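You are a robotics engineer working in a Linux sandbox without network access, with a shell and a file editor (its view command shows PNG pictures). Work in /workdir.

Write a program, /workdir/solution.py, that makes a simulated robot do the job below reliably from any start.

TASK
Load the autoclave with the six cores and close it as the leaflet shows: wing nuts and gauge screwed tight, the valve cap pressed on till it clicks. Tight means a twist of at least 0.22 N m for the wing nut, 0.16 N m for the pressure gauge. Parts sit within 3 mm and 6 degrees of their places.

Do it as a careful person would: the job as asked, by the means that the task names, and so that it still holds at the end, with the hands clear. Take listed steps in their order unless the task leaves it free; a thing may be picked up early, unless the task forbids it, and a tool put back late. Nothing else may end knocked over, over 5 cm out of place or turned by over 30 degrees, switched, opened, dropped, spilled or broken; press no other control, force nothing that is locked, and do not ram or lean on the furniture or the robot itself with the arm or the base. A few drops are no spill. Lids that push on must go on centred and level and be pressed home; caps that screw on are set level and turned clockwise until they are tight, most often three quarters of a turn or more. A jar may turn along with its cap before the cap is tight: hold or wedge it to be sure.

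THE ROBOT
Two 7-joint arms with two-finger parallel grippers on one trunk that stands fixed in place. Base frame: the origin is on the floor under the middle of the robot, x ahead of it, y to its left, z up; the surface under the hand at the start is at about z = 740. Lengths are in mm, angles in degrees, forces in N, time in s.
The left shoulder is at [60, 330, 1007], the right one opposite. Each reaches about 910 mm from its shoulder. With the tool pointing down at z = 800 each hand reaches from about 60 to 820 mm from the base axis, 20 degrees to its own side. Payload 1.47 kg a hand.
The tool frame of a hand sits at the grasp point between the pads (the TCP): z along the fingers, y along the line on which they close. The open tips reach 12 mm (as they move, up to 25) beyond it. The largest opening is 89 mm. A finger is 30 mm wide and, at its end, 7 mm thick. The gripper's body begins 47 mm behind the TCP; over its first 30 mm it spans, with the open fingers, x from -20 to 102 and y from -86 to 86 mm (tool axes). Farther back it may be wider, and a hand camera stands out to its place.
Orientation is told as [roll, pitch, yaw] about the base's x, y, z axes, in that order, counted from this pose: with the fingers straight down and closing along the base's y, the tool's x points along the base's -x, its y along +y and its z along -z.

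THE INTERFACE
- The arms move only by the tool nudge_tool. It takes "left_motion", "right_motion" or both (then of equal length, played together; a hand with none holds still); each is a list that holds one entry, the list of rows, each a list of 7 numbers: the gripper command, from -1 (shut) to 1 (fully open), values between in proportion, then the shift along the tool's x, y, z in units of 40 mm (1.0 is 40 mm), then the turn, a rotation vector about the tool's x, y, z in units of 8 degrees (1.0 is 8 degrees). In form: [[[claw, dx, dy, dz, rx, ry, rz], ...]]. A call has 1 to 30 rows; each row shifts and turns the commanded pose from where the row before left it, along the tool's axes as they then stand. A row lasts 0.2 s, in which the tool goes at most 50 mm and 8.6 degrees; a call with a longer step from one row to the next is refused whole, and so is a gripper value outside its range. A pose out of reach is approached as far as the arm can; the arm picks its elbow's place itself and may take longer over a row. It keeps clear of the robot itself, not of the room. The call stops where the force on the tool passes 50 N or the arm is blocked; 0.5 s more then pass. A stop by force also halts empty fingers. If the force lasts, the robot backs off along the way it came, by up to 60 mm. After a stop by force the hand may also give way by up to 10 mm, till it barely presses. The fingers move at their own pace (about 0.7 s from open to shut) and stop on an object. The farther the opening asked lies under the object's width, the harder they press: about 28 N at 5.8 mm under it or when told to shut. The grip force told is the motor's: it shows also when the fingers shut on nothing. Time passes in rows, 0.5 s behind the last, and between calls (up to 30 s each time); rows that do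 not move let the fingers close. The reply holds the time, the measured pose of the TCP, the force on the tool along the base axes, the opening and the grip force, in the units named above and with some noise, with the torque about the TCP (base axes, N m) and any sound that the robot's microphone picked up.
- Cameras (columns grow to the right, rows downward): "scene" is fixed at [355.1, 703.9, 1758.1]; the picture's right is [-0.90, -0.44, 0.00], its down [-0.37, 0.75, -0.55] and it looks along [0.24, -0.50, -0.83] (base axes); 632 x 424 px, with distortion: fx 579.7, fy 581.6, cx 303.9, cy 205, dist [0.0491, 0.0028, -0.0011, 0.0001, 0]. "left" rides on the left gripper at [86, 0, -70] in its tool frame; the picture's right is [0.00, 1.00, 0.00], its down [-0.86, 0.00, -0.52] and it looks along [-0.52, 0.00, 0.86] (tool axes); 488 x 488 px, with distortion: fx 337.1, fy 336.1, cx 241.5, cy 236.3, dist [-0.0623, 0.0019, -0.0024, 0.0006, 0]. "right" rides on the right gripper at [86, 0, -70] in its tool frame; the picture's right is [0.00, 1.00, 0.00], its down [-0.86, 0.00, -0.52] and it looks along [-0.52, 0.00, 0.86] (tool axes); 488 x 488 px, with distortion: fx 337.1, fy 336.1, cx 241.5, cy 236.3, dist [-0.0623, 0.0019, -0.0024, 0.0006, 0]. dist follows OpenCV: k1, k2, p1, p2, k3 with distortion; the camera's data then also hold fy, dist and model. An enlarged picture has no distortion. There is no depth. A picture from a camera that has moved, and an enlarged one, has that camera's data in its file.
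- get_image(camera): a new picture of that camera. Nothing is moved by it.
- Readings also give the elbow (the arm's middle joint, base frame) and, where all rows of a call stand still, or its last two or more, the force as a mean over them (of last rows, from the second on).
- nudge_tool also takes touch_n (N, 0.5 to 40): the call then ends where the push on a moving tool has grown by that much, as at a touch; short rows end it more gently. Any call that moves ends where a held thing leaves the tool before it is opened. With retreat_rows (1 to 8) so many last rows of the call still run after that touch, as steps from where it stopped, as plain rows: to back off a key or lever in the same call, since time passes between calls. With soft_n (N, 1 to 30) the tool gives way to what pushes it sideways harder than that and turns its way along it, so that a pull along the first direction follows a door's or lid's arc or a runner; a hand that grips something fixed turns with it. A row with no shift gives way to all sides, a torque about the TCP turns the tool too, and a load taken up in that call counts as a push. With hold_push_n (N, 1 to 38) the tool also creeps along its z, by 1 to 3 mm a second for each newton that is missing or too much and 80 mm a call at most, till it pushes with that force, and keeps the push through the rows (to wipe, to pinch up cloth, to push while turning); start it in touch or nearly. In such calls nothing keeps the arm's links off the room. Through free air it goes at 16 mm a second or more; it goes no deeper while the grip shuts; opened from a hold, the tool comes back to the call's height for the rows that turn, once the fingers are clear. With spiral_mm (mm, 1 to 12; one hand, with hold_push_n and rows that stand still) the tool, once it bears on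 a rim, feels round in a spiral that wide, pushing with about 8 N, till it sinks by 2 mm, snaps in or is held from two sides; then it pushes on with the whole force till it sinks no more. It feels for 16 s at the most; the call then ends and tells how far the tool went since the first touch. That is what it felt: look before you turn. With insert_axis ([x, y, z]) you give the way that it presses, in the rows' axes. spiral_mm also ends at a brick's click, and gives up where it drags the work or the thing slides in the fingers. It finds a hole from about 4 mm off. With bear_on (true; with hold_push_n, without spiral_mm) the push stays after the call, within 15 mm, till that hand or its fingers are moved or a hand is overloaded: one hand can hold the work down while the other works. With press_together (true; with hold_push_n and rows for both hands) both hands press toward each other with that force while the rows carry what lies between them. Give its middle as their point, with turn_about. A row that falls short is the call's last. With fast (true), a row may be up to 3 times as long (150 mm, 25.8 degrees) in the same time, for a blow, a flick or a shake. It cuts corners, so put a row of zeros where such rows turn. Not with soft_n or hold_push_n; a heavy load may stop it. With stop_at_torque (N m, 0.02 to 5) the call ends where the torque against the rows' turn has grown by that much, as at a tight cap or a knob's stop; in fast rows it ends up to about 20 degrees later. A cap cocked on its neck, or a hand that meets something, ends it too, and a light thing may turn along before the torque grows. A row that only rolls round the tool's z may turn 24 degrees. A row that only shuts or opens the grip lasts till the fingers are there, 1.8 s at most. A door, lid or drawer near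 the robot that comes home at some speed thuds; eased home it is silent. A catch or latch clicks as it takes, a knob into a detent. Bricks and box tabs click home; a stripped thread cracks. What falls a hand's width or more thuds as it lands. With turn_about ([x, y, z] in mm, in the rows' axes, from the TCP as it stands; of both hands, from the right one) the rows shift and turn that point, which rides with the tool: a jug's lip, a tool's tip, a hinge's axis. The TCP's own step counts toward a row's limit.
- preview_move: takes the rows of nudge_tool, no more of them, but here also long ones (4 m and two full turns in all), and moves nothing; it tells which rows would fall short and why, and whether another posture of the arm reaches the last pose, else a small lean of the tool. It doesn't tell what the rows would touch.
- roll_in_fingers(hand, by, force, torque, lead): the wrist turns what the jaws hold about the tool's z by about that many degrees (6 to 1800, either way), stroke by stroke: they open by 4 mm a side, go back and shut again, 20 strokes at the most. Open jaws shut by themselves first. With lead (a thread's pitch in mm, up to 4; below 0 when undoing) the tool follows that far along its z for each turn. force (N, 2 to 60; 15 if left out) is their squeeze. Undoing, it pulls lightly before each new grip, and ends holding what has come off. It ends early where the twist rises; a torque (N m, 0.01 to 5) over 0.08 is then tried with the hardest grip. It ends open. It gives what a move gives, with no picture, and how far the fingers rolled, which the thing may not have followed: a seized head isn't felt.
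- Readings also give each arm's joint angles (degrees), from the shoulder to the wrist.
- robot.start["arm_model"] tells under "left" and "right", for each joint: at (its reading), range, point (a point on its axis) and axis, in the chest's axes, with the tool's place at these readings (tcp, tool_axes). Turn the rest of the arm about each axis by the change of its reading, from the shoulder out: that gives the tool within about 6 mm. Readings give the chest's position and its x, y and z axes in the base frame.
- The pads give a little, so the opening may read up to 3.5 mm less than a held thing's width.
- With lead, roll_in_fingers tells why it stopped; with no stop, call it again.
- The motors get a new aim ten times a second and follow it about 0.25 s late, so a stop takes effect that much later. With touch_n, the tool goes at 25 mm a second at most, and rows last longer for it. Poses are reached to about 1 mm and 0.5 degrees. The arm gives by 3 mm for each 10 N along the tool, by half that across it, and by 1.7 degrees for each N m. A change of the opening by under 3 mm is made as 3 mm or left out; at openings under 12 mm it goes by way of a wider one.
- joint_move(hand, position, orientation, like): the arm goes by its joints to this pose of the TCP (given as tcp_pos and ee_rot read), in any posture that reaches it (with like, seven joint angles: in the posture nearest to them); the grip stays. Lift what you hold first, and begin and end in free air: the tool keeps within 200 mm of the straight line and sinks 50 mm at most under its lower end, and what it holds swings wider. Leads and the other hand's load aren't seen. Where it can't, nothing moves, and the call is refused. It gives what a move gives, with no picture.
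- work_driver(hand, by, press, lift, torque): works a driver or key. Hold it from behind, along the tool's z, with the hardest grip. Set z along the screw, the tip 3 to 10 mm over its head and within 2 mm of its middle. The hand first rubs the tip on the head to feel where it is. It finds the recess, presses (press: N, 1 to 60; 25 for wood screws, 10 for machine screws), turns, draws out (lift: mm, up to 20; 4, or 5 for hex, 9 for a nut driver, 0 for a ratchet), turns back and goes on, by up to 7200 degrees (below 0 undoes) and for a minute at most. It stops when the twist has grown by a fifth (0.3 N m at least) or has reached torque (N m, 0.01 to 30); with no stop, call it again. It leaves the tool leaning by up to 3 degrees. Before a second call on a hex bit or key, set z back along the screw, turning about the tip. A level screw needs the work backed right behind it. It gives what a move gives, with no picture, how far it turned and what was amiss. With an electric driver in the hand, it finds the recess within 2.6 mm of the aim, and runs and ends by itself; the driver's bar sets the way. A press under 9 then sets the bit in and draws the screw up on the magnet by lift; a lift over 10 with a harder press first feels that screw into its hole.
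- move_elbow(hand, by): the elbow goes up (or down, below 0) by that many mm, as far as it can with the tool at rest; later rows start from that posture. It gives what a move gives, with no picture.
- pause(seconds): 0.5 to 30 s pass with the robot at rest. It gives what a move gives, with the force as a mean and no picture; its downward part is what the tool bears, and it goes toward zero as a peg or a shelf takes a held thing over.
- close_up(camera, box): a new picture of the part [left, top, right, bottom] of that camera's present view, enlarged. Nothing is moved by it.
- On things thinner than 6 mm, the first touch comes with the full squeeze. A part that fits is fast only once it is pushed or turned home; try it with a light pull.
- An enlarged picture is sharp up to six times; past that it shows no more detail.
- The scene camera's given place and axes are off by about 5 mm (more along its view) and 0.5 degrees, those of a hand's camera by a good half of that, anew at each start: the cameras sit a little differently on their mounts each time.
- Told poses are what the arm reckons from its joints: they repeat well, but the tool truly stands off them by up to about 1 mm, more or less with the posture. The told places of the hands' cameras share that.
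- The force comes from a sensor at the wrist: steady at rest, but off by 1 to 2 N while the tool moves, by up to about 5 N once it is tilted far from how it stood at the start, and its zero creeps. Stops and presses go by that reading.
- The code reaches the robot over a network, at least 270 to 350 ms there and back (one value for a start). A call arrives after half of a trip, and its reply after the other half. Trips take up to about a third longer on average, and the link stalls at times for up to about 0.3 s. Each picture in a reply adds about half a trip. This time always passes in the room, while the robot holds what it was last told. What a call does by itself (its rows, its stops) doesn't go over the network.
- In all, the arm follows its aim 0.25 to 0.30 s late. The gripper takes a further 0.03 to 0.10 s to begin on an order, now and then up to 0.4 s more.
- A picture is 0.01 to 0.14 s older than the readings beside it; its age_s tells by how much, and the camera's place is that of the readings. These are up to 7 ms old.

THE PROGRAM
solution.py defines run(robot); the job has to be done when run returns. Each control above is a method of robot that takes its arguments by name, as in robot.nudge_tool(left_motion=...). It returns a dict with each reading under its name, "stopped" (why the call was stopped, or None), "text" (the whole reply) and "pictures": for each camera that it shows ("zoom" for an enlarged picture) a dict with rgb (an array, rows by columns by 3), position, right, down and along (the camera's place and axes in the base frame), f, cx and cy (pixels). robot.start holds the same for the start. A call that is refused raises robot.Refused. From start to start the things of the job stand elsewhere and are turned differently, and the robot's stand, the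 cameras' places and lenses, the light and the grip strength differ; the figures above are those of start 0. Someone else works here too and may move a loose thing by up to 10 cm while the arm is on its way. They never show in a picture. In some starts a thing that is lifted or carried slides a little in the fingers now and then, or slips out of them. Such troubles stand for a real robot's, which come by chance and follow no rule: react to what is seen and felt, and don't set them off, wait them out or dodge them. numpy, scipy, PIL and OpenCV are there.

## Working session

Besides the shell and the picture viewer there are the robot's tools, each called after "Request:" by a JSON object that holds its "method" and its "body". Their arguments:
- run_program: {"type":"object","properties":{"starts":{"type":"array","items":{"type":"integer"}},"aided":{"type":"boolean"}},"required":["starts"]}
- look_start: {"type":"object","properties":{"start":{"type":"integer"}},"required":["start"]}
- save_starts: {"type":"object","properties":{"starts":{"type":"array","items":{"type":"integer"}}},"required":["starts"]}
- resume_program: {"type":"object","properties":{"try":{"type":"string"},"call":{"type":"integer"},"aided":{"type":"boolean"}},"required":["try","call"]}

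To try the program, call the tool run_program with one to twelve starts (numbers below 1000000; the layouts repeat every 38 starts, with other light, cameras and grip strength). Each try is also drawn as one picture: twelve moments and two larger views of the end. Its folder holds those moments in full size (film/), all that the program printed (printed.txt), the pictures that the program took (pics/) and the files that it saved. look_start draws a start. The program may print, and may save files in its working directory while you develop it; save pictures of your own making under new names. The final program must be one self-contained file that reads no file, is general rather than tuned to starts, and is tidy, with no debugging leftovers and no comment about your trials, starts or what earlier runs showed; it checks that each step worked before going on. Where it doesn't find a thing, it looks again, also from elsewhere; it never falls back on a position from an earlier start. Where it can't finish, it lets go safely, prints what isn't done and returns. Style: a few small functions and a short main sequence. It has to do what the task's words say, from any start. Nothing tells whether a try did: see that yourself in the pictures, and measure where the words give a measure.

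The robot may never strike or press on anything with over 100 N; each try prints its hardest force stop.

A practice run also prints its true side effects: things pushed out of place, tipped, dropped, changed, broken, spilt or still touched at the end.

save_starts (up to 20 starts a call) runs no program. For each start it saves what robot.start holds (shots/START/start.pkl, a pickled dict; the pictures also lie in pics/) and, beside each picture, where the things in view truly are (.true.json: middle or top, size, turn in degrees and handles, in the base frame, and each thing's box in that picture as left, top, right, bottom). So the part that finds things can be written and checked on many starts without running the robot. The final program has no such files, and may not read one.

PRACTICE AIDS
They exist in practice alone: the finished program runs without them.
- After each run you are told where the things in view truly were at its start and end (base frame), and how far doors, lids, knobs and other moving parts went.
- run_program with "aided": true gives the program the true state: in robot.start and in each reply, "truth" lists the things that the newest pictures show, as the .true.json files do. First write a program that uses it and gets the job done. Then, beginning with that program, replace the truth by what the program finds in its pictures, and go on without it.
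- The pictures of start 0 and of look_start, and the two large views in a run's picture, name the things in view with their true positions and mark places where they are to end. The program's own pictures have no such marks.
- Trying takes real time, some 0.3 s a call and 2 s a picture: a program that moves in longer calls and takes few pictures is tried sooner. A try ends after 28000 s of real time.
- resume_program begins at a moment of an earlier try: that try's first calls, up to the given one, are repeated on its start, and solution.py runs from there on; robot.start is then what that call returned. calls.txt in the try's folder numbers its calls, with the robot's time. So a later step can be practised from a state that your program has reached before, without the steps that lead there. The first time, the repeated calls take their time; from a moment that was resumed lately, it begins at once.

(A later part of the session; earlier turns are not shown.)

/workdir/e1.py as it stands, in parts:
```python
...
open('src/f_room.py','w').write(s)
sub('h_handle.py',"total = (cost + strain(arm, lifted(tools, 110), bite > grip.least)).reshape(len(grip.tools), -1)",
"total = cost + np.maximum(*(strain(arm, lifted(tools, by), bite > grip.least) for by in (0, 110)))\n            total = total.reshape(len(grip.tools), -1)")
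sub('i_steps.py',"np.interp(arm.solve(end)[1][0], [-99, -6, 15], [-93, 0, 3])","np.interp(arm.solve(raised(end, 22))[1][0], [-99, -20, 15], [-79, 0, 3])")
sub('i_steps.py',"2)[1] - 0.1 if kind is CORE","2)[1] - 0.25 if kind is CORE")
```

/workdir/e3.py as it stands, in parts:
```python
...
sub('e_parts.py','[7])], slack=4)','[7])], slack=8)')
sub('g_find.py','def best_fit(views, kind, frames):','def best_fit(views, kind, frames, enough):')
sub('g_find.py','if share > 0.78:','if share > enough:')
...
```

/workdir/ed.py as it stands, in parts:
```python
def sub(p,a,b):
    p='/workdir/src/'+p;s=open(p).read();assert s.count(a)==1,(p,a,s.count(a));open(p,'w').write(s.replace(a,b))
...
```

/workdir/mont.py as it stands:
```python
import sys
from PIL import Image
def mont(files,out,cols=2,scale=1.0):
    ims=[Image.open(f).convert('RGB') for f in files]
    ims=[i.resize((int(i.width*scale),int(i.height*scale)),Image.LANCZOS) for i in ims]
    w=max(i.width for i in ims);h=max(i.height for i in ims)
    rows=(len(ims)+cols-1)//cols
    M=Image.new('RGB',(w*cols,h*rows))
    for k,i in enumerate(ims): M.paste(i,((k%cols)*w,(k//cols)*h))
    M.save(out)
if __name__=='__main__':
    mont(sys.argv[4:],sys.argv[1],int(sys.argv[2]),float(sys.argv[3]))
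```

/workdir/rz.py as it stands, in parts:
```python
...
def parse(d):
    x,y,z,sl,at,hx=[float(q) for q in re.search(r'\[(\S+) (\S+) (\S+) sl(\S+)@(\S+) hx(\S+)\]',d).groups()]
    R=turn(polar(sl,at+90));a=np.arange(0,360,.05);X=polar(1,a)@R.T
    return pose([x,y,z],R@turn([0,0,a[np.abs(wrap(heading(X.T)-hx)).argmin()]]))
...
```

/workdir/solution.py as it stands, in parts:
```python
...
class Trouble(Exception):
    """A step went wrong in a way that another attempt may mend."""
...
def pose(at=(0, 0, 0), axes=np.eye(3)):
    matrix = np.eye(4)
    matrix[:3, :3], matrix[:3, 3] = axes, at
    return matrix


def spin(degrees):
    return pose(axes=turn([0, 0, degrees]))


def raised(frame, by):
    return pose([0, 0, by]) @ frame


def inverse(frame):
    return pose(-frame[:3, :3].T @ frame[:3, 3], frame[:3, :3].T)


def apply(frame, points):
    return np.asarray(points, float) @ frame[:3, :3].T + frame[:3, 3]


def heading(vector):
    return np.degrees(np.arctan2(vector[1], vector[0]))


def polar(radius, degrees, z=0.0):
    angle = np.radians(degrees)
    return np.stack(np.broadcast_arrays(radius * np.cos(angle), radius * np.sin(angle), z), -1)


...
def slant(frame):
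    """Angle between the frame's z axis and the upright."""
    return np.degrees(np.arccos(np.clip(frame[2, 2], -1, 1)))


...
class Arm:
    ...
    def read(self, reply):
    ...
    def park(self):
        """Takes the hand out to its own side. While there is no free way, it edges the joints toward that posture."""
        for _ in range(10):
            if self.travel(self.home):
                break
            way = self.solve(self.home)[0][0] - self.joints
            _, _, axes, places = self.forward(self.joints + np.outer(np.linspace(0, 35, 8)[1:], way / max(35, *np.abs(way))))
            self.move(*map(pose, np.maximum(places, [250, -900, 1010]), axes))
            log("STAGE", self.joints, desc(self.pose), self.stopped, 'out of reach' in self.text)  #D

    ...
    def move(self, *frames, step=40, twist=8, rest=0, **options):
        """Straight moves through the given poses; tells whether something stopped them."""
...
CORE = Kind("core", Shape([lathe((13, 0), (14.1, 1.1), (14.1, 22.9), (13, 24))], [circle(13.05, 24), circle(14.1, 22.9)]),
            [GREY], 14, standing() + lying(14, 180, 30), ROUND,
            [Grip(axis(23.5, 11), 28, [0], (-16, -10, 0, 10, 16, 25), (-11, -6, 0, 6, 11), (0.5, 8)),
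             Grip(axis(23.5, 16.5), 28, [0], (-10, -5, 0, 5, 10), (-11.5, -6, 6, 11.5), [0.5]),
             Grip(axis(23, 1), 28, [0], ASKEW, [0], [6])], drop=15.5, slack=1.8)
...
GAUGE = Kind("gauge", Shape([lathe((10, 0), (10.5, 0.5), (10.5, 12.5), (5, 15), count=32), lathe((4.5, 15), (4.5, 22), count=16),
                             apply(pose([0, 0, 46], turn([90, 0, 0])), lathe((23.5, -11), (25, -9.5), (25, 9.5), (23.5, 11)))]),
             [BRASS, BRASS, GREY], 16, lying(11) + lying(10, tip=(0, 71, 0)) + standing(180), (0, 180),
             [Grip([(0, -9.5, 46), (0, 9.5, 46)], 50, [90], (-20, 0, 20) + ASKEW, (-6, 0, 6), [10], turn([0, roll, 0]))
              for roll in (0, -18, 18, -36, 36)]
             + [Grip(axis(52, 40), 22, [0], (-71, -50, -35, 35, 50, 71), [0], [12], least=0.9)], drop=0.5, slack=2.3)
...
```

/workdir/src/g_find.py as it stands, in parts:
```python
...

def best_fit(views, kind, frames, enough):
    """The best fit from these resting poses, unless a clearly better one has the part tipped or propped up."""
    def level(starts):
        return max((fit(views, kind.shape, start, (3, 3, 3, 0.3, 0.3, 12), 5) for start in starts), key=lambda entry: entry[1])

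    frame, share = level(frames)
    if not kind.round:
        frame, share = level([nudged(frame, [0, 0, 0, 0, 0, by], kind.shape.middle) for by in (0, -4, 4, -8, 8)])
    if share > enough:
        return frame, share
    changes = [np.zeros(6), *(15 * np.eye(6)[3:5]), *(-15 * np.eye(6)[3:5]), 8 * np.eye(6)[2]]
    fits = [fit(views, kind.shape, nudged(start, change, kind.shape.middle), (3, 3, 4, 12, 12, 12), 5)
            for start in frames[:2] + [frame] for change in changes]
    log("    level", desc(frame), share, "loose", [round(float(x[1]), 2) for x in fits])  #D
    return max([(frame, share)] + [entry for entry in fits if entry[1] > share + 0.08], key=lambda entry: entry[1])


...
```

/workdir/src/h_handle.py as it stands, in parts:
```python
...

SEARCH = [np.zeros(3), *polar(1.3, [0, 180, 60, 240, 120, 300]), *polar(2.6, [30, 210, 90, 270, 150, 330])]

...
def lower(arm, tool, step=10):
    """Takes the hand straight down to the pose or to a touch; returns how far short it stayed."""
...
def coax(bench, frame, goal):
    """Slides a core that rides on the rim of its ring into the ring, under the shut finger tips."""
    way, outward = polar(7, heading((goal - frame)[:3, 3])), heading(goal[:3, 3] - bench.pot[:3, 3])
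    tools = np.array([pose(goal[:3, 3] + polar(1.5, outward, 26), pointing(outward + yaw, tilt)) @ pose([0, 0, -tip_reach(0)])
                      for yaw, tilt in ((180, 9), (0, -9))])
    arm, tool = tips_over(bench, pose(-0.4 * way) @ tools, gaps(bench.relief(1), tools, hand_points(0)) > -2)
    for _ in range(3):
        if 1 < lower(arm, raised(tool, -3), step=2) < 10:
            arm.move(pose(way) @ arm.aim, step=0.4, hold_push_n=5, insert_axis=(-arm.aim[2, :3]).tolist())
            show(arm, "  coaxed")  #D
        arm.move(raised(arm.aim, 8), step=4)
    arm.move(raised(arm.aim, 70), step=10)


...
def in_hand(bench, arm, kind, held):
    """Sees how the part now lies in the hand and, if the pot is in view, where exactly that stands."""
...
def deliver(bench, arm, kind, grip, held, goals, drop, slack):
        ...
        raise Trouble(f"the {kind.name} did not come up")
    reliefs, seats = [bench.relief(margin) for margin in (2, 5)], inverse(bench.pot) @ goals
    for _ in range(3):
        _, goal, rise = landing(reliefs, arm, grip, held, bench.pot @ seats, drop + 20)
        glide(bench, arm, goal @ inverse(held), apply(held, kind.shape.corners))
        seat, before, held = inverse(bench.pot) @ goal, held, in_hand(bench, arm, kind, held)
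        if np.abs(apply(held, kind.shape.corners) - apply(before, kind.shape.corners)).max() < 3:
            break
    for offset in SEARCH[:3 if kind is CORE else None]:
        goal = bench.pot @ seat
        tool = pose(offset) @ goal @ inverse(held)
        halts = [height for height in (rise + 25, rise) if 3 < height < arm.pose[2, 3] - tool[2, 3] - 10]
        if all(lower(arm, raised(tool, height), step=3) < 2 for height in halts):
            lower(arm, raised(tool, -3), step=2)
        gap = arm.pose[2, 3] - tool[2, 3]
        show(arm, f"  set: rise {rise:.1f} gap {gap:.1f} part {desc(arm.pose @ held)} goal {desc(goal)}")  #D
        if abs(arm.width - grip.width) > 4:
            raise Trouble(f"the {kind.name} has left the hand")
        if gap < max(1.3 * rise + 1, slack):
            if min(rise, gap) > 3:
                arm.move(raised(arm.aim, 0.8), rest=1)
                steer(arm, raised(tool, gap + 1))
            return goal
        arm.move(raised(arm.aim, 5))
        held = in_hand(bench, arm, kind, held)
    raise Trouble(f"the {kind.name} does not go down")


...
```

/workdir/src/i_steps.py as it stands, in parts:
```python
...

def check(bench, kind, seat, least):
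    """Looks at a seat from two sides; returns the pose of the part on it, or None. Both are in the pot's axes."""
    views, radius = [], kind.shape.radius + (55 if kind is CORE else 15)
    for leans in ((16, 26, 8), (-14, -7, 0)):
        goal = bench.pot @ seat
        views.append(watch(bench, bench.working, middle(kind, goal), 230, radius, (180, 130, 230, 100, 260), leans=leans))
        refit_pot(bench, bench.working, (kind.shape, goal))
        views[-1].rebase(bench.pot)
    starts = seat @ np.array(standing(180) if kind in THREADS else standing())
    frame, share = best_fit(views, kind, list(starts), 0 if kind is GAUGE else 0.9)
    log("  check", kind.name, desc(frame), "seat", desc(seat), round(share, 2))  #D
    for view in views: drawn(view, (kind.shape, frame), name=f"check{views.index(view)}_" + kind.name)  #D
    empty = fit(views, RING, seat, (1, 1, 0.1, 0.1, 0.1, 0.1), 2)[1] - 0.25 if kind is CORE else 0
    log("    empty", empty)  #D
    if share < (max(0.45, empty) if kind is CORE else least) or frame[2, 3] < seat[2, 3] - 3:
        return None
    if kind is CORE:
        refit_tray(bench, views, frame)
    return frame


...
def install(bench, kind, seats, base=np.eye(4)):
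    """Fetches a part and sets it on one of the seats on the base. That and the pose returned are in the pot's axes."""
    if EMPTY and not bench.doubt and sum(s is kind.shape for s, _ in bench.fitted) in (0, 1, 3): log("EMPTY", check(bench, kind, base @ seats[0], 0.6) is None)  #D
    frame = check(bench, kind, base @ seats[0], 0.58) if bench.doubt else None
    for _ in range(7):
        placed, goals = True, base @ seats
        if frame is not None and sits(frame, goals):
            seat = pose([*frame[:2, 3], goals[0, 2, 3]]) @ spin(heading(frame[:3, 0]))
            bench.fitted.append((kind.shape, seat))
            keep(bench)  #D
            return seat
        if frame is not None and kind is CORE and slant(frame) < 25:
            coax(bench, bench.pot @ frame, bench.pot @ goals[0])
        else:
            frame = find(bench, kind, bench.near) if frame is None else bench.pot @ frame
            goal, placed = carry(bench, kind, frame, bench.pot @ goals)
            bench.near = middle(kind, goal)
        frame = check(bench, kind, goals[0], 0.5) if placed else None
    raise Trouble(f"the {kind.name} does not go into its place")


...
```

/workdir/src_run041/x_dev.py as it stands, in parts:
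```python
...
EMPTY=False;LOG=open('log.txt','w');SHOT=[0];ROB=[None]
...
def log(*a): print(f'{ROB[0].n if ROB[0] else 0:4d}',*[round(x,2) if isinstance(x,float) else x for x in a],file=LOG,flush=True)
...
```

```bash
cd /workdir; grep -m6 -B9 -E "set: rise" runs/046_start3/log.txt | tail -12 | cut -c1-260; grep -n "def show" -A8 src/x_dev.py; grep -n "def desc" -A6 src/x_dev.py; cat src/c_view.py | sed -n 1,88p | grep -n "def \|CAMERA"
```

```text
 300   set: rise -3.0 gap 0.5 part [599.6 7.6 794.6 sl0.6@134 hx-120.1] goal [599.3 8.0 794.0 sl0.2@95 hx-120.1] left [598.9 9.1 833.9 sl179.4@-74 hx96.8] err [0. 0. 0.] w 14.8 F [ 0.5 -0.2 -1.5] T [0.03 0.01 0.01] clock: 554.9 stopped in row 14 (left hand): T
--
 331   in hand [10.5 0.5 32.9 sl179.9@0 hx-179.8] -> [10.6 -0.2 32.2 sl179.6@-118 hx-179.8] 0.92
 332   pot [597.8 10.4 840.1 sl0.1@93 hx-0.1] 0.76
 332     off [-0.17 -0.91 35.83]
 333     off [ 0.43  0.39 35.43]
 334     off end [ 0.53  0.29 35.83]
 336     miss [0.03 0.09 0.13]
 336     off [ 0.03  0.09 25.62]
 337     off end [ 0.13  0.19 25.92]
 338     miss [0.33 0.49 4.12]
 338   set: rise -2.5 gap 1.1 part [627.7 9.8 798.2 sl0.1@38 hx-178.6] goal [627.4 9.3 797.1 sl0.1@93 hx-178.3] right [617.3 9.1 830.5 sl179.6@137 hx1.6] err [0. 0. 0.] w 27.7 F [0.2 1.2 0.7] T [-0.17 -0.02  0.  ] clock: 631.8 stopped in row 14 (right hand): T
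9:def show(a,t=''):
10-    log(t,a.name,desc(a.pose),'err',a.pose[:3,3]-a.aim[:3,3],'w',a.width,'F',a.force,'T',a.torque,*[l[:300].replace("the force on the tool changed by as much as was asked; the commanded pose now lies on the row's line, as far along as the tool got",'TOUCH') for l in a.text.split('\n') if not l.startswith(('left_','right_','chest','left joints','right joints','stops so far'))])
11-class Counted:
12-    """counts calls, keeps the last reply"""
13-    def __init__(s,robot):
14-        s.r=robot;s.n=0;s.start=dict(robot.start);s.Refused=robot.Refused;s.last=robot.start;ROB[0]=s
15-        if 'arm_model' not in s.start: s.start['arm_model']=pickle.load(open('/workdir/shots/0/start.pkl','rb'))['arm_model']
16-    def __getattr__(s,k):
17-        def f(**kw):
7:def desc(T):
8-    return f"[{T[0,3]:.1f} {T[1,3]:.1f} {T[2,3]:.1f} sl{slant(T):.1f}@{heading(T[:3,2]):.0f} hx{heading(T[:3,0]):.1f}]"
9-def show(a,t=''):
10-    log(t,a.name,desc(a.pose),'err',a.pose[:3,3]-a.aim[:3,3],'w',a.width,'F',a.force,'T',a.torque,*[l[:300].replace("the force on the tool changed by as much as was asked; the commanded pose now lies on the row's line, as far along as the tool got",'TOUCH') for l in a.text.split('\n') if not l.startswith(('left_','right_','chest','left joints','right joints','stops so far'))])
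11-class Counted:
12-    """counts calls, keeps the last reply"""
13-    def __init__(s,robot):
5:CAMERA = pose([86, 0, -70], np.array([[0, 1, 0], [-0.857, 0, -0.515], [-0.515, 0, 0.857]]).T)
9:def ramp(values, low, high):
13:def fill(image, corners, value):
18:def disc(radius):
25:    def __init__(self, picture, arm, blockers=()):
34:    def camera(self):
37:    def rebase(self, frame):
42:    def scale(self, point):
46:    def project(self, points):
50:    def sort_colours(self):
65:    def plan(self, colour, corner, size, cell=1):
73:def snap(arm, point=None, radius=None, blockers=()):
77:        x, y, depth = apply(inverse(arm.pose @ CAMERA @ arm.mount), point)
84:def viewpoint(arm, point, distance, wrist, tilt, lean=0):
88:    return pose(point - axes @ apply(CAMERA, [0, 0, distance]), axes)
```

```bash
cd /workdir; cat > t16.py <<'E'
"""bias of placements: hit/miss against believed offset"""
import re,glob,sys,numpy as np
from scipy.optimize import minimize
from scipy.special import expit
B=r'\[(\S+) (\S+) (\S+) sl(\S+)@(\S+) hx(\S+)\]'
rows=[]
for run in sorted(sum((glob.glob('runs/'+p+'*') for p in sys.argv[1:]),[])):
    kind=None;n=0
    for l in open(run+'/log.txt'):
        m=re.search(r'plan (.*) (left|right) cost',l)
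        if m: kind=m[1] if 'direct' in l else None;n+=1
        m=re.search(r'gap (\S+) part '+B+' goal '+B+r' (left|right) '+B,l)
        if m and kind in('wing nut','washer','gauge','valve cap'):
            g=m.groups();v=lambda a,b:np.array(list(map(float,g[a:b])))
            part,goal,tool=v(1,7),v(7,13),v(14,20)
            lim={'wing nut':3.5,'washer':12,'gauge':2.3,'valve cap':4}[kind]
            t=(180-tool[3])*(1 if abs((tool[4]-tool[5]+180)%360-180)<90 else -1)
            rows.append(dict(kind=kind,run=run,n=n,hit=float(g[0])<lim,d=(part-goal)[:2],arm=g[13],hx=tool[5],t=t,goal=goal[:2]))
def fit(R,name):
    if len(R)<12: return
    d=np.array([r['d'] for r in R]);h=np.array([r['hit'] for r in R]);a=np.radians([r['hx'] for r in R])
    u=np.c_[np.cos(a),np.sin(a)];w=np.c_[-np.sin(a),np.cos(a)]
    def nll(p,mask):
        q=p*mask
        e=np.linalg.norm(d+q[:2]+q[2]*u+q[3]*w,axis=1);P=np.clip(expit((p[4]-e)/0.5),.02,.98)
        return -np.sum(np.log(np.where(h,P,1-P)))+0.2*np.sum(q[:4]**2)
    out=f'{name:22s} n={len(R)} hit={h.mean():.2f}'
    for lab,mask in(('none',[0,0,0,0,1]),('base',[1,1,0,0,1]),('tool',[0,0,1,1,1])):
        r=minimize(nll,[0,0,0,0,1.3],args=(np.array(mask),),method='Powell');out+=f' | {lab} {r.fun:.1f} {np.round((r.x*mask)[np.array(mask)>0],2)}'
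    print(out)
for k in('wing nut','washer','gauge','valve cap'):
    R=[r for r in rows if r['kind']==k];fit(R,k)
    for a in('left','right'): fit([r for r in R if r['arm']==a],' '+a)
    if k in('wing nut','gauge'):
        fit([r for r in R if r['t']<-20],' t<-20');fit([r for r in R if r['t']>20],' t>20')
E
python3 t16.py 04 038 039
```

```text
wing nut               n=89 hit=0.65 | none 52.8 [1.01] | base 46.6 [0.45 0.37 1.25] | tool 51.3 [ 0.3  -0.1   0.99]
 left                  n=27 hit=0.78 | none 14.7 [1.24] | base 11.8 [ 1.29 -0.2   2.14] | tool 13.2 [-0.51 -1.15  2.24]
 right                 n=62 hit=0.60 | none 37.4 [0.93] | base 32.4 [0.28 0.5  1.15] | tool 35.4 [ 0.41 -0.03  0.94]
 t<-20                 n=26 hit=0.50 | none 18.3 [0.81] | base 16.2 [ 1.11 -0.51  1.5 ] | tool 14.3 [-0.82  0.13  1.02]
 t>20                  n=37 hit=0.62 | none 20.5 [0.89] | base 16.4 [0.52 0.57 1.29] | tool 16.6 [ 0.62 -0.29  1.11]
washer                 n=126 hit=0.52 | none 86.0 [0.79] | base 73.9 [0.92 0.22 1.3 ] | tool 75.5 [0.95 0.07 1.04]
 left                  n=62 hit=0.45 | none 46.4 [0.66] | base 35.1 [ 1.22 -0.17  1.32] | tool 35.3 [1.31 0.7  1.28]
 right                 n=64 hit=0.58 | none 38.7 [0.93] | base 35.2 [0.55 0.14 1.19] | tool 33.5 [ 0.63 -0.27  1.09]
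gauge                  n=40 hit=0.35 | none 34.7 [0.59] | base 32.3 [0.89 0.07 1.06] | tool 23.4 [1.65 0.58 1.32]
 left                  n=20 hit=0.30 | none 16.4 [0.45] | base 14.0 [ 1.08 -0.08  0.72] | tool 13.1 [1.47 0.38 1.2 ]
 right                 n=20 hit=0.40 | none 17.8 [0.85] | base 17.4 [0.78 0.04 1.19] | tool 10.8 [1.61 0.62 1.26]
 t<-20                 n=21 hit=0.33 | none 17.5 [0.61] | base 15.7 [1.07 0.39 1.27] | tool 11.1 [1.45 0.05 0.99]
 t>20                  n=19 hit=0.37 | none 17.1 [0.58] | base 16.5 [ 0.7  -0.2   0.87] | tool 10.9 [1.05 1.17 1.14]
valve cap              n=26 hit=0.42 | none 14.6 [0.99] | base 12.1 [ 0.65 -0.55  1.04] | tool 10.2 [0.79 0.61 0.96]
 right                 n=20 hit=0.35 | none 9.2 [0.91] | base 7.2 [ 0.66 -0.31  0.81] | tool 6.3 [0.59 0.68 0.75]
```

```bash
cd /workdir; cat > t17.py <<'E'
"""in-hand change and pot refit against tool heading"""
import re,glob,sys,numpy as np
np.set_printoptions(precision=2,suppress=True)
B=r'\[(\S+) (\S+) (\S+) sl(\S+)@(\S+) hx(\S+)\]'
rows=[]
for run in sorted(sum((glob.glob('runs/'+p+'*') for p in sys.argv[1:]),[])):
    kind=None;pots=[];R=[]
    for l in open(run+'/log.txt'):
        m=re.search(r'plan (.*) (left|right) cost',l)
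        if m: kind=m[1] if 'direct' in l else None;first=None;done=False
        m=re.search(r'in hand '+B+' -> '+B,l)
        if m and kind:
            g=np.array(list(map(float,m.groups())))
            if first is None: first=g[:3]
            last=g[6:9]
        m=re.search(r' pot '+B,l)
        if m: pot=np.array(list(map(float,m.groups())))[:3];pots.append(pot)
        m=re.search(r'gap (\S+) part '+B+' goal '+B+r' (left|right) '+B,l)
        if m and kind and not done and first is not None:
            done=True;g=m.groups();tool=np.array(list(map(float,g[14:20])))
            t=(180-tool[3])*(1 if abs((tool[4]-tool[5]+180)%360-180)<90 else -1)
            R.append(dict(kind=kind,ch=last-first,pot=pot,hx=tool[5],t=t,arm=g[13]))
    if not pots: continue
    med=np.median(pots,0)
    for r in R:
        a=np.radians(r['hx']);d=r['pot']-med;r['dp']=np.array([d[0]*np.cos(a)+d[1]*np.sin(a),-d[0]*np.sin(a)+d[1]*np.cos(a),d[2]]);r['z']=r['pot'][2]-840
    rows+=R
for k in('carrier','core','lid','washer','wing nut','gauge','valve cap'):
    for lo,hi in((-90,-25),(-25,25),(25,90)):
        R=[r for r in rows if r['kind']==k and lo<=r['t']<hi]
        if R: print(k,lo,hi,len(R),'hand',np.median([r['ch'] for r in R],0),np.std([r['ch'] for r in R],0),'pot',np.median([r['dp'] for r in R],0),np.std([r['dp'] for r in R],0),'z %.2f'%np.median([r['z'] for r in R]))
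E
python3 t17.py 04; grep -h calibrated runs/046*/log.txt | cut -c1-150
```

```text
carrier -25 25 16 hand [0.5  0.15 0.  ] [0.9  0.86 0.  ] pot [ 0.07 -0.28  0.1 ] [0.37 0.3  0.1 ] z 0.30
core -25 25 96 hand [0.1 0.2 0. ] [1.03 0.89 0.46] pot [-0.12 -0.02  0.1 ] [0.39 0.39 0.18] z 0.20
lid -25 25 15 hand [0.2 0.  0. ] [0.91 0.54 2.25] pot [ 0.08  0.22 -0.2 ] [0.33 0.33 0.16] z 0.00
washer -25 25 57 hand [-0.4  0.   0. ] [0.98 0.66 0.53] pot [-0.1  -0.19  0.  ] [0.41 0.56 0.19] z 0.20
wing nut -90 -25 10 hand [-0.65 -0.55  0.  ] [0.89 0.68 0.99] pot [-0.71 -0.14 -0.05] [0.92 0.44 0.36] z 0.10
wing nut -25 25 19 hand [0.  0.4 0. ] [0.94 0.77 0.27] pot [-0.02  0.1   0.1 ] [0.37 0.37 0.26] z 0.20
wing nut 25 90 22 hand [ 0.1 -0.2  0. ] [0.94 0.81 0.5 ] pot [0.01 0.11 0.  ] [0.43 0.39 0.24] z 0.00
gauge -90 -25 7 hand [0.1 0.6 1.4] [2.26 1.54 2.9 ] pot [-0.31 -0.05 -0.2 ] [0.42 0.43 0.38] z -0.20
gauge 25 90 7 hand [-1.   0.3 -0.1] [0.8  2.29 1.85] pot [ 0.25 -0.17 -0.3 ] [0.66 0.38 0.2 ] z -0.20
valve cap -90 -25 3 hand [1.9 0.4 1.4] [0.57 0.12 1.57] pot [ 1.21 -0.59 -0.4 ] [0.6  0.62 0.19] z -0.10
valve cap -25 25 9 hand [-0.5  0.   0. ] [0.49 0.42 0.34] pot [-0.24  0.18 -0.1 ] [0.43 0.44 0.16] z 0.00
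  53 calibrated right [547.9 59.7 840.0 sl0.0@33 hx0.1] 0.9 [2.7 0.8 4.9 sl0.4@-106 hx0.1]
  75 calibrated left [547.4 59.3 840.0 sl0.2@-6 hx0.0] 0.87 [-0.2 0.2 -2.7 sl0.1@-121 hx0.2]
  54 calibrated right [647.8 -40.8 839.9 sl0.1@40 hx0.1] 0.88 [-1.6 2.5 -2.1 sl0.5@-51 hx0.1]
  78 calibrated left [647.2 -40.7 839.9 sl0.1@66 hx0.1] 0.84 [0.2 4.0 5.6 sl0.3@-126 hx0.1]
  54 calibrated right [648.0 -39.9 840.0 sl0.1@-95 hx0.2] 0.89 [-1.0 0.2 -0.5 sl0.2@-112 hx-0.5]
  78 calibrated left [647.5 -40.6 840.0 sl0.1@-136 hx0.0] 0.88 [-1.1 0.8 -3.8 sl0.3@-35 hx0.1]
  53 calibrated right [497.7 9.9 839.9 sl0.1@-97 hx-0.1] 0.88 [0.7 -0.6 -3.5 sl0.0@47 hx0.2]
  75 calibrated left [497.6 10.5 839.9 sl0.1@-71 hx-0.1] 0.89 [3.2 0.6 -2.4 sl0.2@-99 hx-0.0]
  53 calibrated right [598.3 9.9 839.9 sl0.0@-174 hx-0.0] 0.86 [-2.7 0.1 3.8 sl0.5@-27 hx-0.1]
  75 calibrated left [598.4 8.2 839.9 sl0.0@124 hx-0.1] 0.84 [-0.8 0.2 -3.8 sl0.1@17 hx-0.1]
  53 calibrated right [598.0 10.2 840.0 sl0.1@-35 hx0.2] 0.86 [-1.6 1.1 -0.5 sl0.4@-19 hx-0.2]
  75 calibrated left [598.4 10.0 840.0 sl0.1@-25 hx0.1] 0.85 [-4.6 2.7 -2.4 sl0.1@-156 hx0.1]
```

```bash
cd /workdir; cat > t18.py <<'E'
"""cores: first check after placing, offset in tool heading axes"""
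import re,glob,sys,numpy as np
np.set_printoptions(precision=2,suppress=True)
B=r'\[(\S+) (\S+) (\S+) sl(\S+)@(\S+) hx(\S+)\]'
rows=[]
for run in sorted(sum((glob.glob('runs/'+p+'*') for p in sys.argv[1:]),[])):
    kind=None;tool=None
    for l in open(run+'/log.txt'):
        m=re.search(r'plan (.*) (left|right) cost',l)
        if m: kind=m[1] if 'direct' in l else None;tool=None;n=0
        m=re.search(r'rise (\S+) gap (\S+) part '+B+' goal '+B+r' (left|right) '+B,l)
        if m and kind=='core': g=m.groups();tool=np.array(list(map(float,g[15:21])));gap=float(g[1]);n+=1
        m=re.search(r'check core '+B+' seat '+B+r' (\S+)',l)
        if m and tool is not None:
            g=np.array(list(map(float,m.groups())));d=g[:3]-g[6:9];a=np.radians(tool[5])
            rows.append((run[5:],int(l.split()[0]),n,gap,d[0]*np.cos(a)+d[1]*np.sin(a),-d[0]*np.sin(a)+d[1]*np.cos(a),d[2],g[3],(g[4]-tool[5]+180)%360-180,g[12],g[8]));tool=None
ok=np.array([r[2:] for r in rows if r[7]<4 and r[6]<3])
for lo in(True,False):
    s=ok[(ok[:,-1]<-60)==lo];print(len(s),'median',np.median(s,0),'tries>1',(s[:,0]>1).sum())
for r in rows:
    if not(r[7]<4 and r[6]<3): print(r[0],r[1],np.array(r[2:]))
E
python3 t18.py 04
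```

```text
45 median [  1.     6.3    0.26  -0.04   0.     0.1  -35.5    0.9  -76.1 ] tries>1 1
46 median [  1.     1.     0.33   0.21   1.     0.1   -7.95   0.8  -43.  ] tries>1 4
040_start7 191 [  1.     7.7   -0.43   3.78  -0.1    5.4  -72.7    0.8  -76.  ]
041_start12 388 [  3.     0.3    0.65  -2.4    0.6    4.8  106.2    0.77 -43.  ]
041_start40 155 [  1.     9.2   -3.53  -1.21   0.2    9.5   19.5    0.74 -76.  ]
045_start18 205 [  1.     9.2   -0.87   4.43  -0.1    9.5  -85.6    0.72 -76.  ]
046_start11 158 [  1.     6.9   -3.17  -1.67   0.     8.9   12.8    0.77 -76.  ]
```

```bash
cd /workdir; ls runs/046_start11/*hand_gauge* runs/046_start0/*hand_gauge* runs/046_start4/*hand_gauge* | tr '\n' ' '; python3 mont.py v/a.png 3 0.42 $(ls runs/046_start11/*hand_gauge* | sed -n '1p;8p;9p') $(ls runs/046_start0/*hand_gauge* | sed -n '1p;7p') $(ls runs/046_start4/*hand_gauge* | head -1); grep -E "in hand|set:" runs/046_start0/log.txt | awk '$1>1209 && $1<1300' | sed -E 's/.* -> /hand /; s/ goal.*//' 
```

```text
runs/046_start0/1223_hand_gauge.jpg runs/046_start0/1227_hand_gauge.jpg runs/046_start0/1234_hand_gauge.jpg runs/046_start0/1241_hand_gauge.jpg runs/046_start0/1248_hand_gauge.jpg runs/046_start0/1254_hand_gauge.jpg runs/046_start0/1260_hand_gauge.jpg runs/046_start0/1267_hand_gauge.jpg runs/046_start0/1274_hand_gauge.jpg runs/046_start11/1460_hand_gauge.jpg runs/046_start11/1490_hand_gauge.jpg runs/046_start11/1496_hand_gauge.jpg runs/046_start11/1502_hand_gauge.jpg runs/046_start11/1509_hand_gauge.jpg runs/046_start11/1515_hand_gauge.jpg runs/046_start11/1522_hand_gauge.jpg runs/046_start11/1529_hand_gauge.jpg runs/046_start11/1535_hand_gauge.jpg runs/046_start11/1615_hand_gauge.jpg runs/046_start11/1619_hand_gauge.jpg runs/046_start11/1626_hand_gauge.jpg runs/046_start11/1633_hand_gauge.jpg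 runs/046_start4/1382_hand_gauge.jpg runs/046_start4/1411_hand_gauge.jpg runs/046_start4/1415_hand_gauge.jpg runs/046_start4/1421_hand_gauge.jpg hand [26.7 1.8 45.3 sl128.5@-177 hx-87.7] 0.82
hand [26.8 3.8 45.3 sl128.4@-173 hx-85.6] 0.78
1231   set: rise -3.0 gap 4.3 part [549.2 59.3 889.1 sl0.1@-14 hx-86.7]
hand [27.3 2.4 44.6 sl128.1@-176 hx-87.3] 0.8
1238   set: rise -3.0 gap 4.1 part [550.2 59.4 889.2 sl0.3@-100 hx-87.2]
hand [27.0 3.9 44.5 sl128.0@-173 hx-85.8] 0.8
1245   set: rise -3.0 gap 4.2 part [548.1 59.5 889.4 sl0.0@-159 hx-87.0]
hand [27.6 3.7 44.5 sl127.9@-174 hx-86.1] 0.78
1251   set: rise -3.0 gap 4.1 part [548.4 61.1 889.2 sl0.5@33 hx-86.7]
hand [27.9 3.9 44.3 sl127.4@-174 hx-85.7] 0.74
1257   set: rise -3.0 gap 3.9 part [548.0 58.5 889.0 sl0.3@122 hx-86.7]
hand [26.9 4.0 44.5 sl127.9@-173 hx-86.0] 0.78
1264   set: rise -3.0 gap 4.2 part [548.4 61.0 889.4 sl0.3@-141 hx-87.2]
hand [27.8 4.0 44.3 sl127.4@-174 hx-85.7] 0.75
1271   set: rise -3.0 gap 3.9 part [549.8 58.7 888.9 sl0.3@-19 hx-86.8]
hand [27.5 3.7 44.3 sl127.4@-174 hx-85.8] 0.8
1278   set: rise -3.0 gap -0.6 part [551.0 59.8 884.5 sl0.2@-3 hx-86.6]
```

View /workdir/v/a.png

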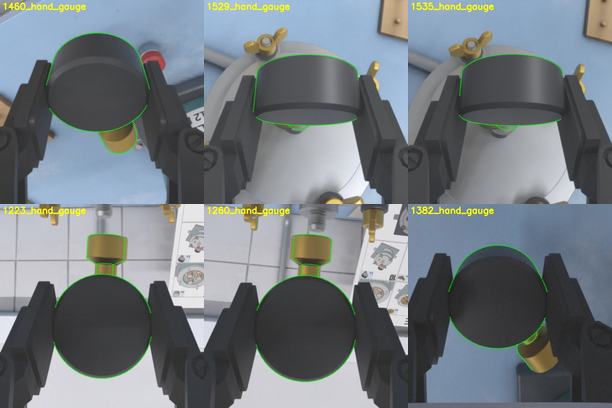

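```bash
cd /workdir; python3 - <<'E'
import re,glob,numpy as np,collections
G=collections.defaultdict(list)
for run in sorted(glob.glob('runs/04*')):
    kind=None
    for l in open(run+'/log.txt'):
        m=re.search(r'plan (.*) (left|right) cost',l)
        if m: kind=m[1]+('' if 'direct' in l else ' relay')
        m=re.search(r'rise (\S+) gap (\S+) ',l)
        if m: G[kind].append(float(m[2]))
for k,v in G.items(): print(k,len(v),sorted(v)[:5],np.median(v))
E
sed -n 1,76p src/a_head.py | head -60
```

```text
carrier 18 [-0.6, -0.5, -0.5, -0.5, -0.4] -0.2
core 107 [0.2, 0.2, 0.2, 0.2, 0.3] 3.3
core relay 9 [-0.3, -0.3, -0.3, 0.0, 0.1] 0.1
shelf 25 [-0.1, 0.0, -0.0, -0.0, 0.1] 0.6
seal 15 [2.5, 2.5, 2.6, 2.9, 2.9] 3.2
lid 17 [-0.8, -0.8, -0.7, -0.7, -0.6] -0.3
washer 116 [1.8, 2.3, 2.6, 3.2, 3.3] 15.850000000000001
wing nut 76 [-1.5, -1.3, -1.0, -0.7, -0.6] 0.6
gauge 40 [-2.3, -1.4, -1.3, -0.9, -0.8] 3.9
valve cap 26 [0.1, 0.1, 0.2, 0.2, 0.3] 11.8
wing nut relay 31 [-1.1, -1.1, -1.0, -0.6, -0.6] 0.2
gauge relay 4 [-0.5, -0.3, -0.1, 0.6] -0.2
lid relay 1 [-0.4] -0.4
valve cap relay 2 [-1.2, 0.0] -0.6
"""Loads the bench autoclave and closes it, in the order of its leaflet."""
from collections import namedtuple
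from itertools import product

import cv2
import numpy as np
from scipy.spatial import ConvexHull
from scipy.spatial.transform import Rotation

UP = np.array([0.0, 0.0, 1.0])
TABLE = 740.0


class Trouble(Exception):
    """A step went wrong in a way that another attempt may mend."""


class Lost(Exception):
    """The job can't be finished."""


# ---------------------------------------------------------------- poses (4 x 4 matrices, mm and degrees)

def turn(vector):
    return Rotation.from_rotvec(np.asarray(vector, float), degrees=True).as_matrix()


def pose(at=(0, 0, 0), axes=np.eye(3)):
    matrix = np.eye(4)
    matrix[:3, :3], matrix[:3, 3] = axes, at
    return matrix


def spin(degrees):
    return pose(axes=turn([0, 0, degrees]))


def raised(frame, by):
    return pose([0, 0, by]) @ frame


def inverse(frame):
    return pose(-frame[:3, :3].T @ frame[:3, 3], frame[:3, :3].T)


def apply(frame, points):
    return np.asarray(points, float) @ frame[:3, :3].T + frame[:3, 3]


def heading(vector):
    return np.degrees(np.arctan2(vector[1], vector[0]))


def polar(radius, degrees, z=0.0):
    angle = np.radians(degrees)
    return np.stack(np.broadcast_arrays(radius * np.cos(angle), radius * np.sin(angle), z), -1)


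def wrap(degrees, period=360):
    return (degrees + period / 2) % period - period / 2
```

```bash
cd /workdir; cat > e6.py <<'E'
from ed import *
sub('h_handle.py','SEARCH = [np.zeros(3), *polar(1.3, [0, 180, 60, 240, 120, 300]), *polar(2.6, [30, 210, 90, 270, 150, 330])]',
'''# Where round its seat a part is tried in turn; x is toward the camera, which sees a held part a little too far off.
SEARCH = np.vstack([np.zeros(3), polar(1.3, [180, 0, 240, 120, 300, 60]), polar(2.6, [150, 210, 90, 270, 30, 330])]) - [0.8, 0, 0]''')
sub('h_handle.py','''    for offset in SEARCH[:3 if kind is CORE else None]:
        goal = bench.pot @ seat
        tool = pose(offset) @ goal @ inverse(held)
''','''    first = held
    for offset in apply(spin(heading(arm.aim[:3, 0])), SEARCH[:3 if kind is CORE else None]):
        goal = bench.pot @ seat
        tool = pose(offset) @ goal @ inverse(held)
''')
sub('h_handle.py','lower(arm, raised(tool, -3), step=2)\n        gap','lower(arm, raised(tool, -5), step=2)\n        gap')
sub('h_handle.py','''            raise Trouble(f"the {kind.name} has left the hand")
''','''            raise Trouble(f"the {kind.name} has left the hand")
        if gap < -3:
            raise Trouble(f"the {kind.name} has not met its seat")
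''')
sub('h_handle.py','''        arm.move(raised(arm.aim, 5))
        held = in_hand(bench, arm, kind, held)''','''        arm.move(raised(arm.aim, 5))
        held = in_hand(bench, arm, kind, first)''')
sub('g_find.py','def best_fit(views, kind, frames, enough):','def best_fit(views, kind, frames, enough, least=0):')
sub('g_find.py','if entry[1] > share + 0.08]','if entry[1] > max(share + 0.08, least)]')
sub('i_steps.py','''def check(bench, kind, seat, least):
    """Looks at a seat from two sides; returns the pose of the part on it, or None. Both are in the pot's axes."""
''','''def check(bench, kind, seat, strict):
    """Looks at a seat from two sides; returns the pose of the part on it, or None. Both are in the pot's axes.

    A strict look asks for better proof that a part is there, or that a core is cocked.
    """
''')
sub('i_steps.py','0 if kind is GAUGE else 0.9)','0 if kind is GAUGE else 0.9, 0.84 * (strict and kind is CORE))')
sub('i_steps.py','else least) or frame','else 0.5 + 0.08 * strict) or frame')
sub('i_steps.py','''    if EMPTY and not bench.doubt and sum(s is kind.shape for s, _ in bench.fitted) in (0, 1, 3): log("EMPTY", check(bench, kind, base @ seats[0], 0.6) is None)  #D
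''','')
sub('i_steps.py','base @ seats[0], 0.58) if','base @ seats[0], True) if')
sub('i_steps.py','for _ in range(7):\n        placed','for _ in range(10):\n        placed')
sub('i_steps.py','''        if frame is not None and kind is CORE and slant(frame) < 25:
            coax''','''        cocked = frame is not None and kind is CORE and slant(frame) < 25
        if cocked:
            coax''')
sub('i_steps.py','check(bench, kind, goals[0], 0.5) if','check(bench, kind, goals[0], cocked) if')
E
python3 e6.py && ./mk.sh y9 && python3 -c "import ast;ast.parse(open('solution.py').read())" && cat src/y9.py src/x_dev.py
```

```text
whole=run
def run(robot):
    whole(Counted(robot))


import pickle,os,glob,json,time
EMPTY=False;LOG=open('log.txt','w');SHOT=[0];ROB=[None]
np.set_printoptions(precision=2,suppress=True,linewidth=200)
def log(*a): print(f'{ROB[0].n if ROB[0] else 0:4d}',*[round(x,2) if isinstance(x,float) else x for x in a],file=LOG,flush=True)
def desc(T):
    return f"[{T[0,3]:.1f} {T[1,3]:.1f} {T[2,3]:.1f} sl{slant(T):.1f}@{heading(T[:3,2]):.0f} hx{heading(T[:3,0]):.1f}]"
def show(a,t=''):
    log(t,a.name,desc(a.pose),'err',a.pose[:3,3]-a.aim[:3,3],'w',a.width,'F',a.force,'T',a.torque,*[l[:300].replace("the force on the tool changed by as much as was asked; the commanded pose now lies on the row's line, as far along as the tool got",'TOUCH') for l in a.text.split('\n') if not l.startswith(('left_','right_','chest','left joints','right joints','stops so far'))])
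class Counted:
    """counts calls, keeps the last reply"""
    def __init__(s,robot):
        s.r=robot;s.n=0;s.start=dict(robot.start);s.Refused=robot.Refused;s.last=robot.start;ROB[0]=s
        if 'arm_model' not in s.start: s.start['arm_model']=pickle.load(open('/workdir/shots/0/start.pkl','rb'))['arm_model']
    def __getattr__(s,k):
        def f(**kw):
            s.n+=1;r=getattr(s.r,k)(**kw);s.last=r
            for l in r['text'].split('\n'):
                if any(w in l for w in ('sound','heard','thud','click','crack','left the','slip')): log('   !!',l[:200])
            return r
        return f
def drawn(v,*sf,name=None):
    im=v.rgb.astype(np.uint8).copy()
    for s,f in sf:
        for u in v.project(apply(f,s.outline(v,f)[0])): cv2.circle(im,tuple(np.round(u*16).astype(int).tolist()),12,(0,255,0),-1,cv2.LINE_AA,4)
    n=f'{ROB[0].n:04d}_{name}'.replace(' ','');cv2.putText(im,n,(5,22),0,.7,(255,255,0),2)
    cv2.imwrite(n+'.jpg',im[...,::-1])
def truths(robot,*names):
    for t in robot.last.get('truth',[]):
        if not names or any(n in t['name'] for n in names): log('   truth',t['name'],t['centre'],t['yaw'],t['tilt'],t['foot_top_z'])
def keep(bench,name='bench'):
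    """state for resumed experiments"""
    pickle.dump(dict(pot=bench.pot,fitted=[([k.name for k in KINDS if k.shape is s][0],f) for s,f in bench.fitted],ground=bench.ground.astype(np.uint16),bulky=bench.bulky,top=bench.top,working=bench.working.name,
        arms=[(a.mount,a.tint,a.opening,a.aim) for a in bench.arms]),open(f'{name}{ROB[0].n}.pkl','wb'))
def restore(bench,path):
    D=pickle.load(open(path,'rb'));bench.pot=D['pot'];bench.fitted=[({k.name:k for k in KINDS}[n].shape,f) for n,f in D['fitted']]
    bench.ground=D['ground'].astype(np.float32);bench.bulky=D['bulky'];bench.top=D.get('top',bench.top);bench.working=[a for a in bench.arms if a.name==D['working']][0]
    for a,x in zip(bench.arms,D['arms']): a.mount,a.tint,a.opening,a.aim=x
```

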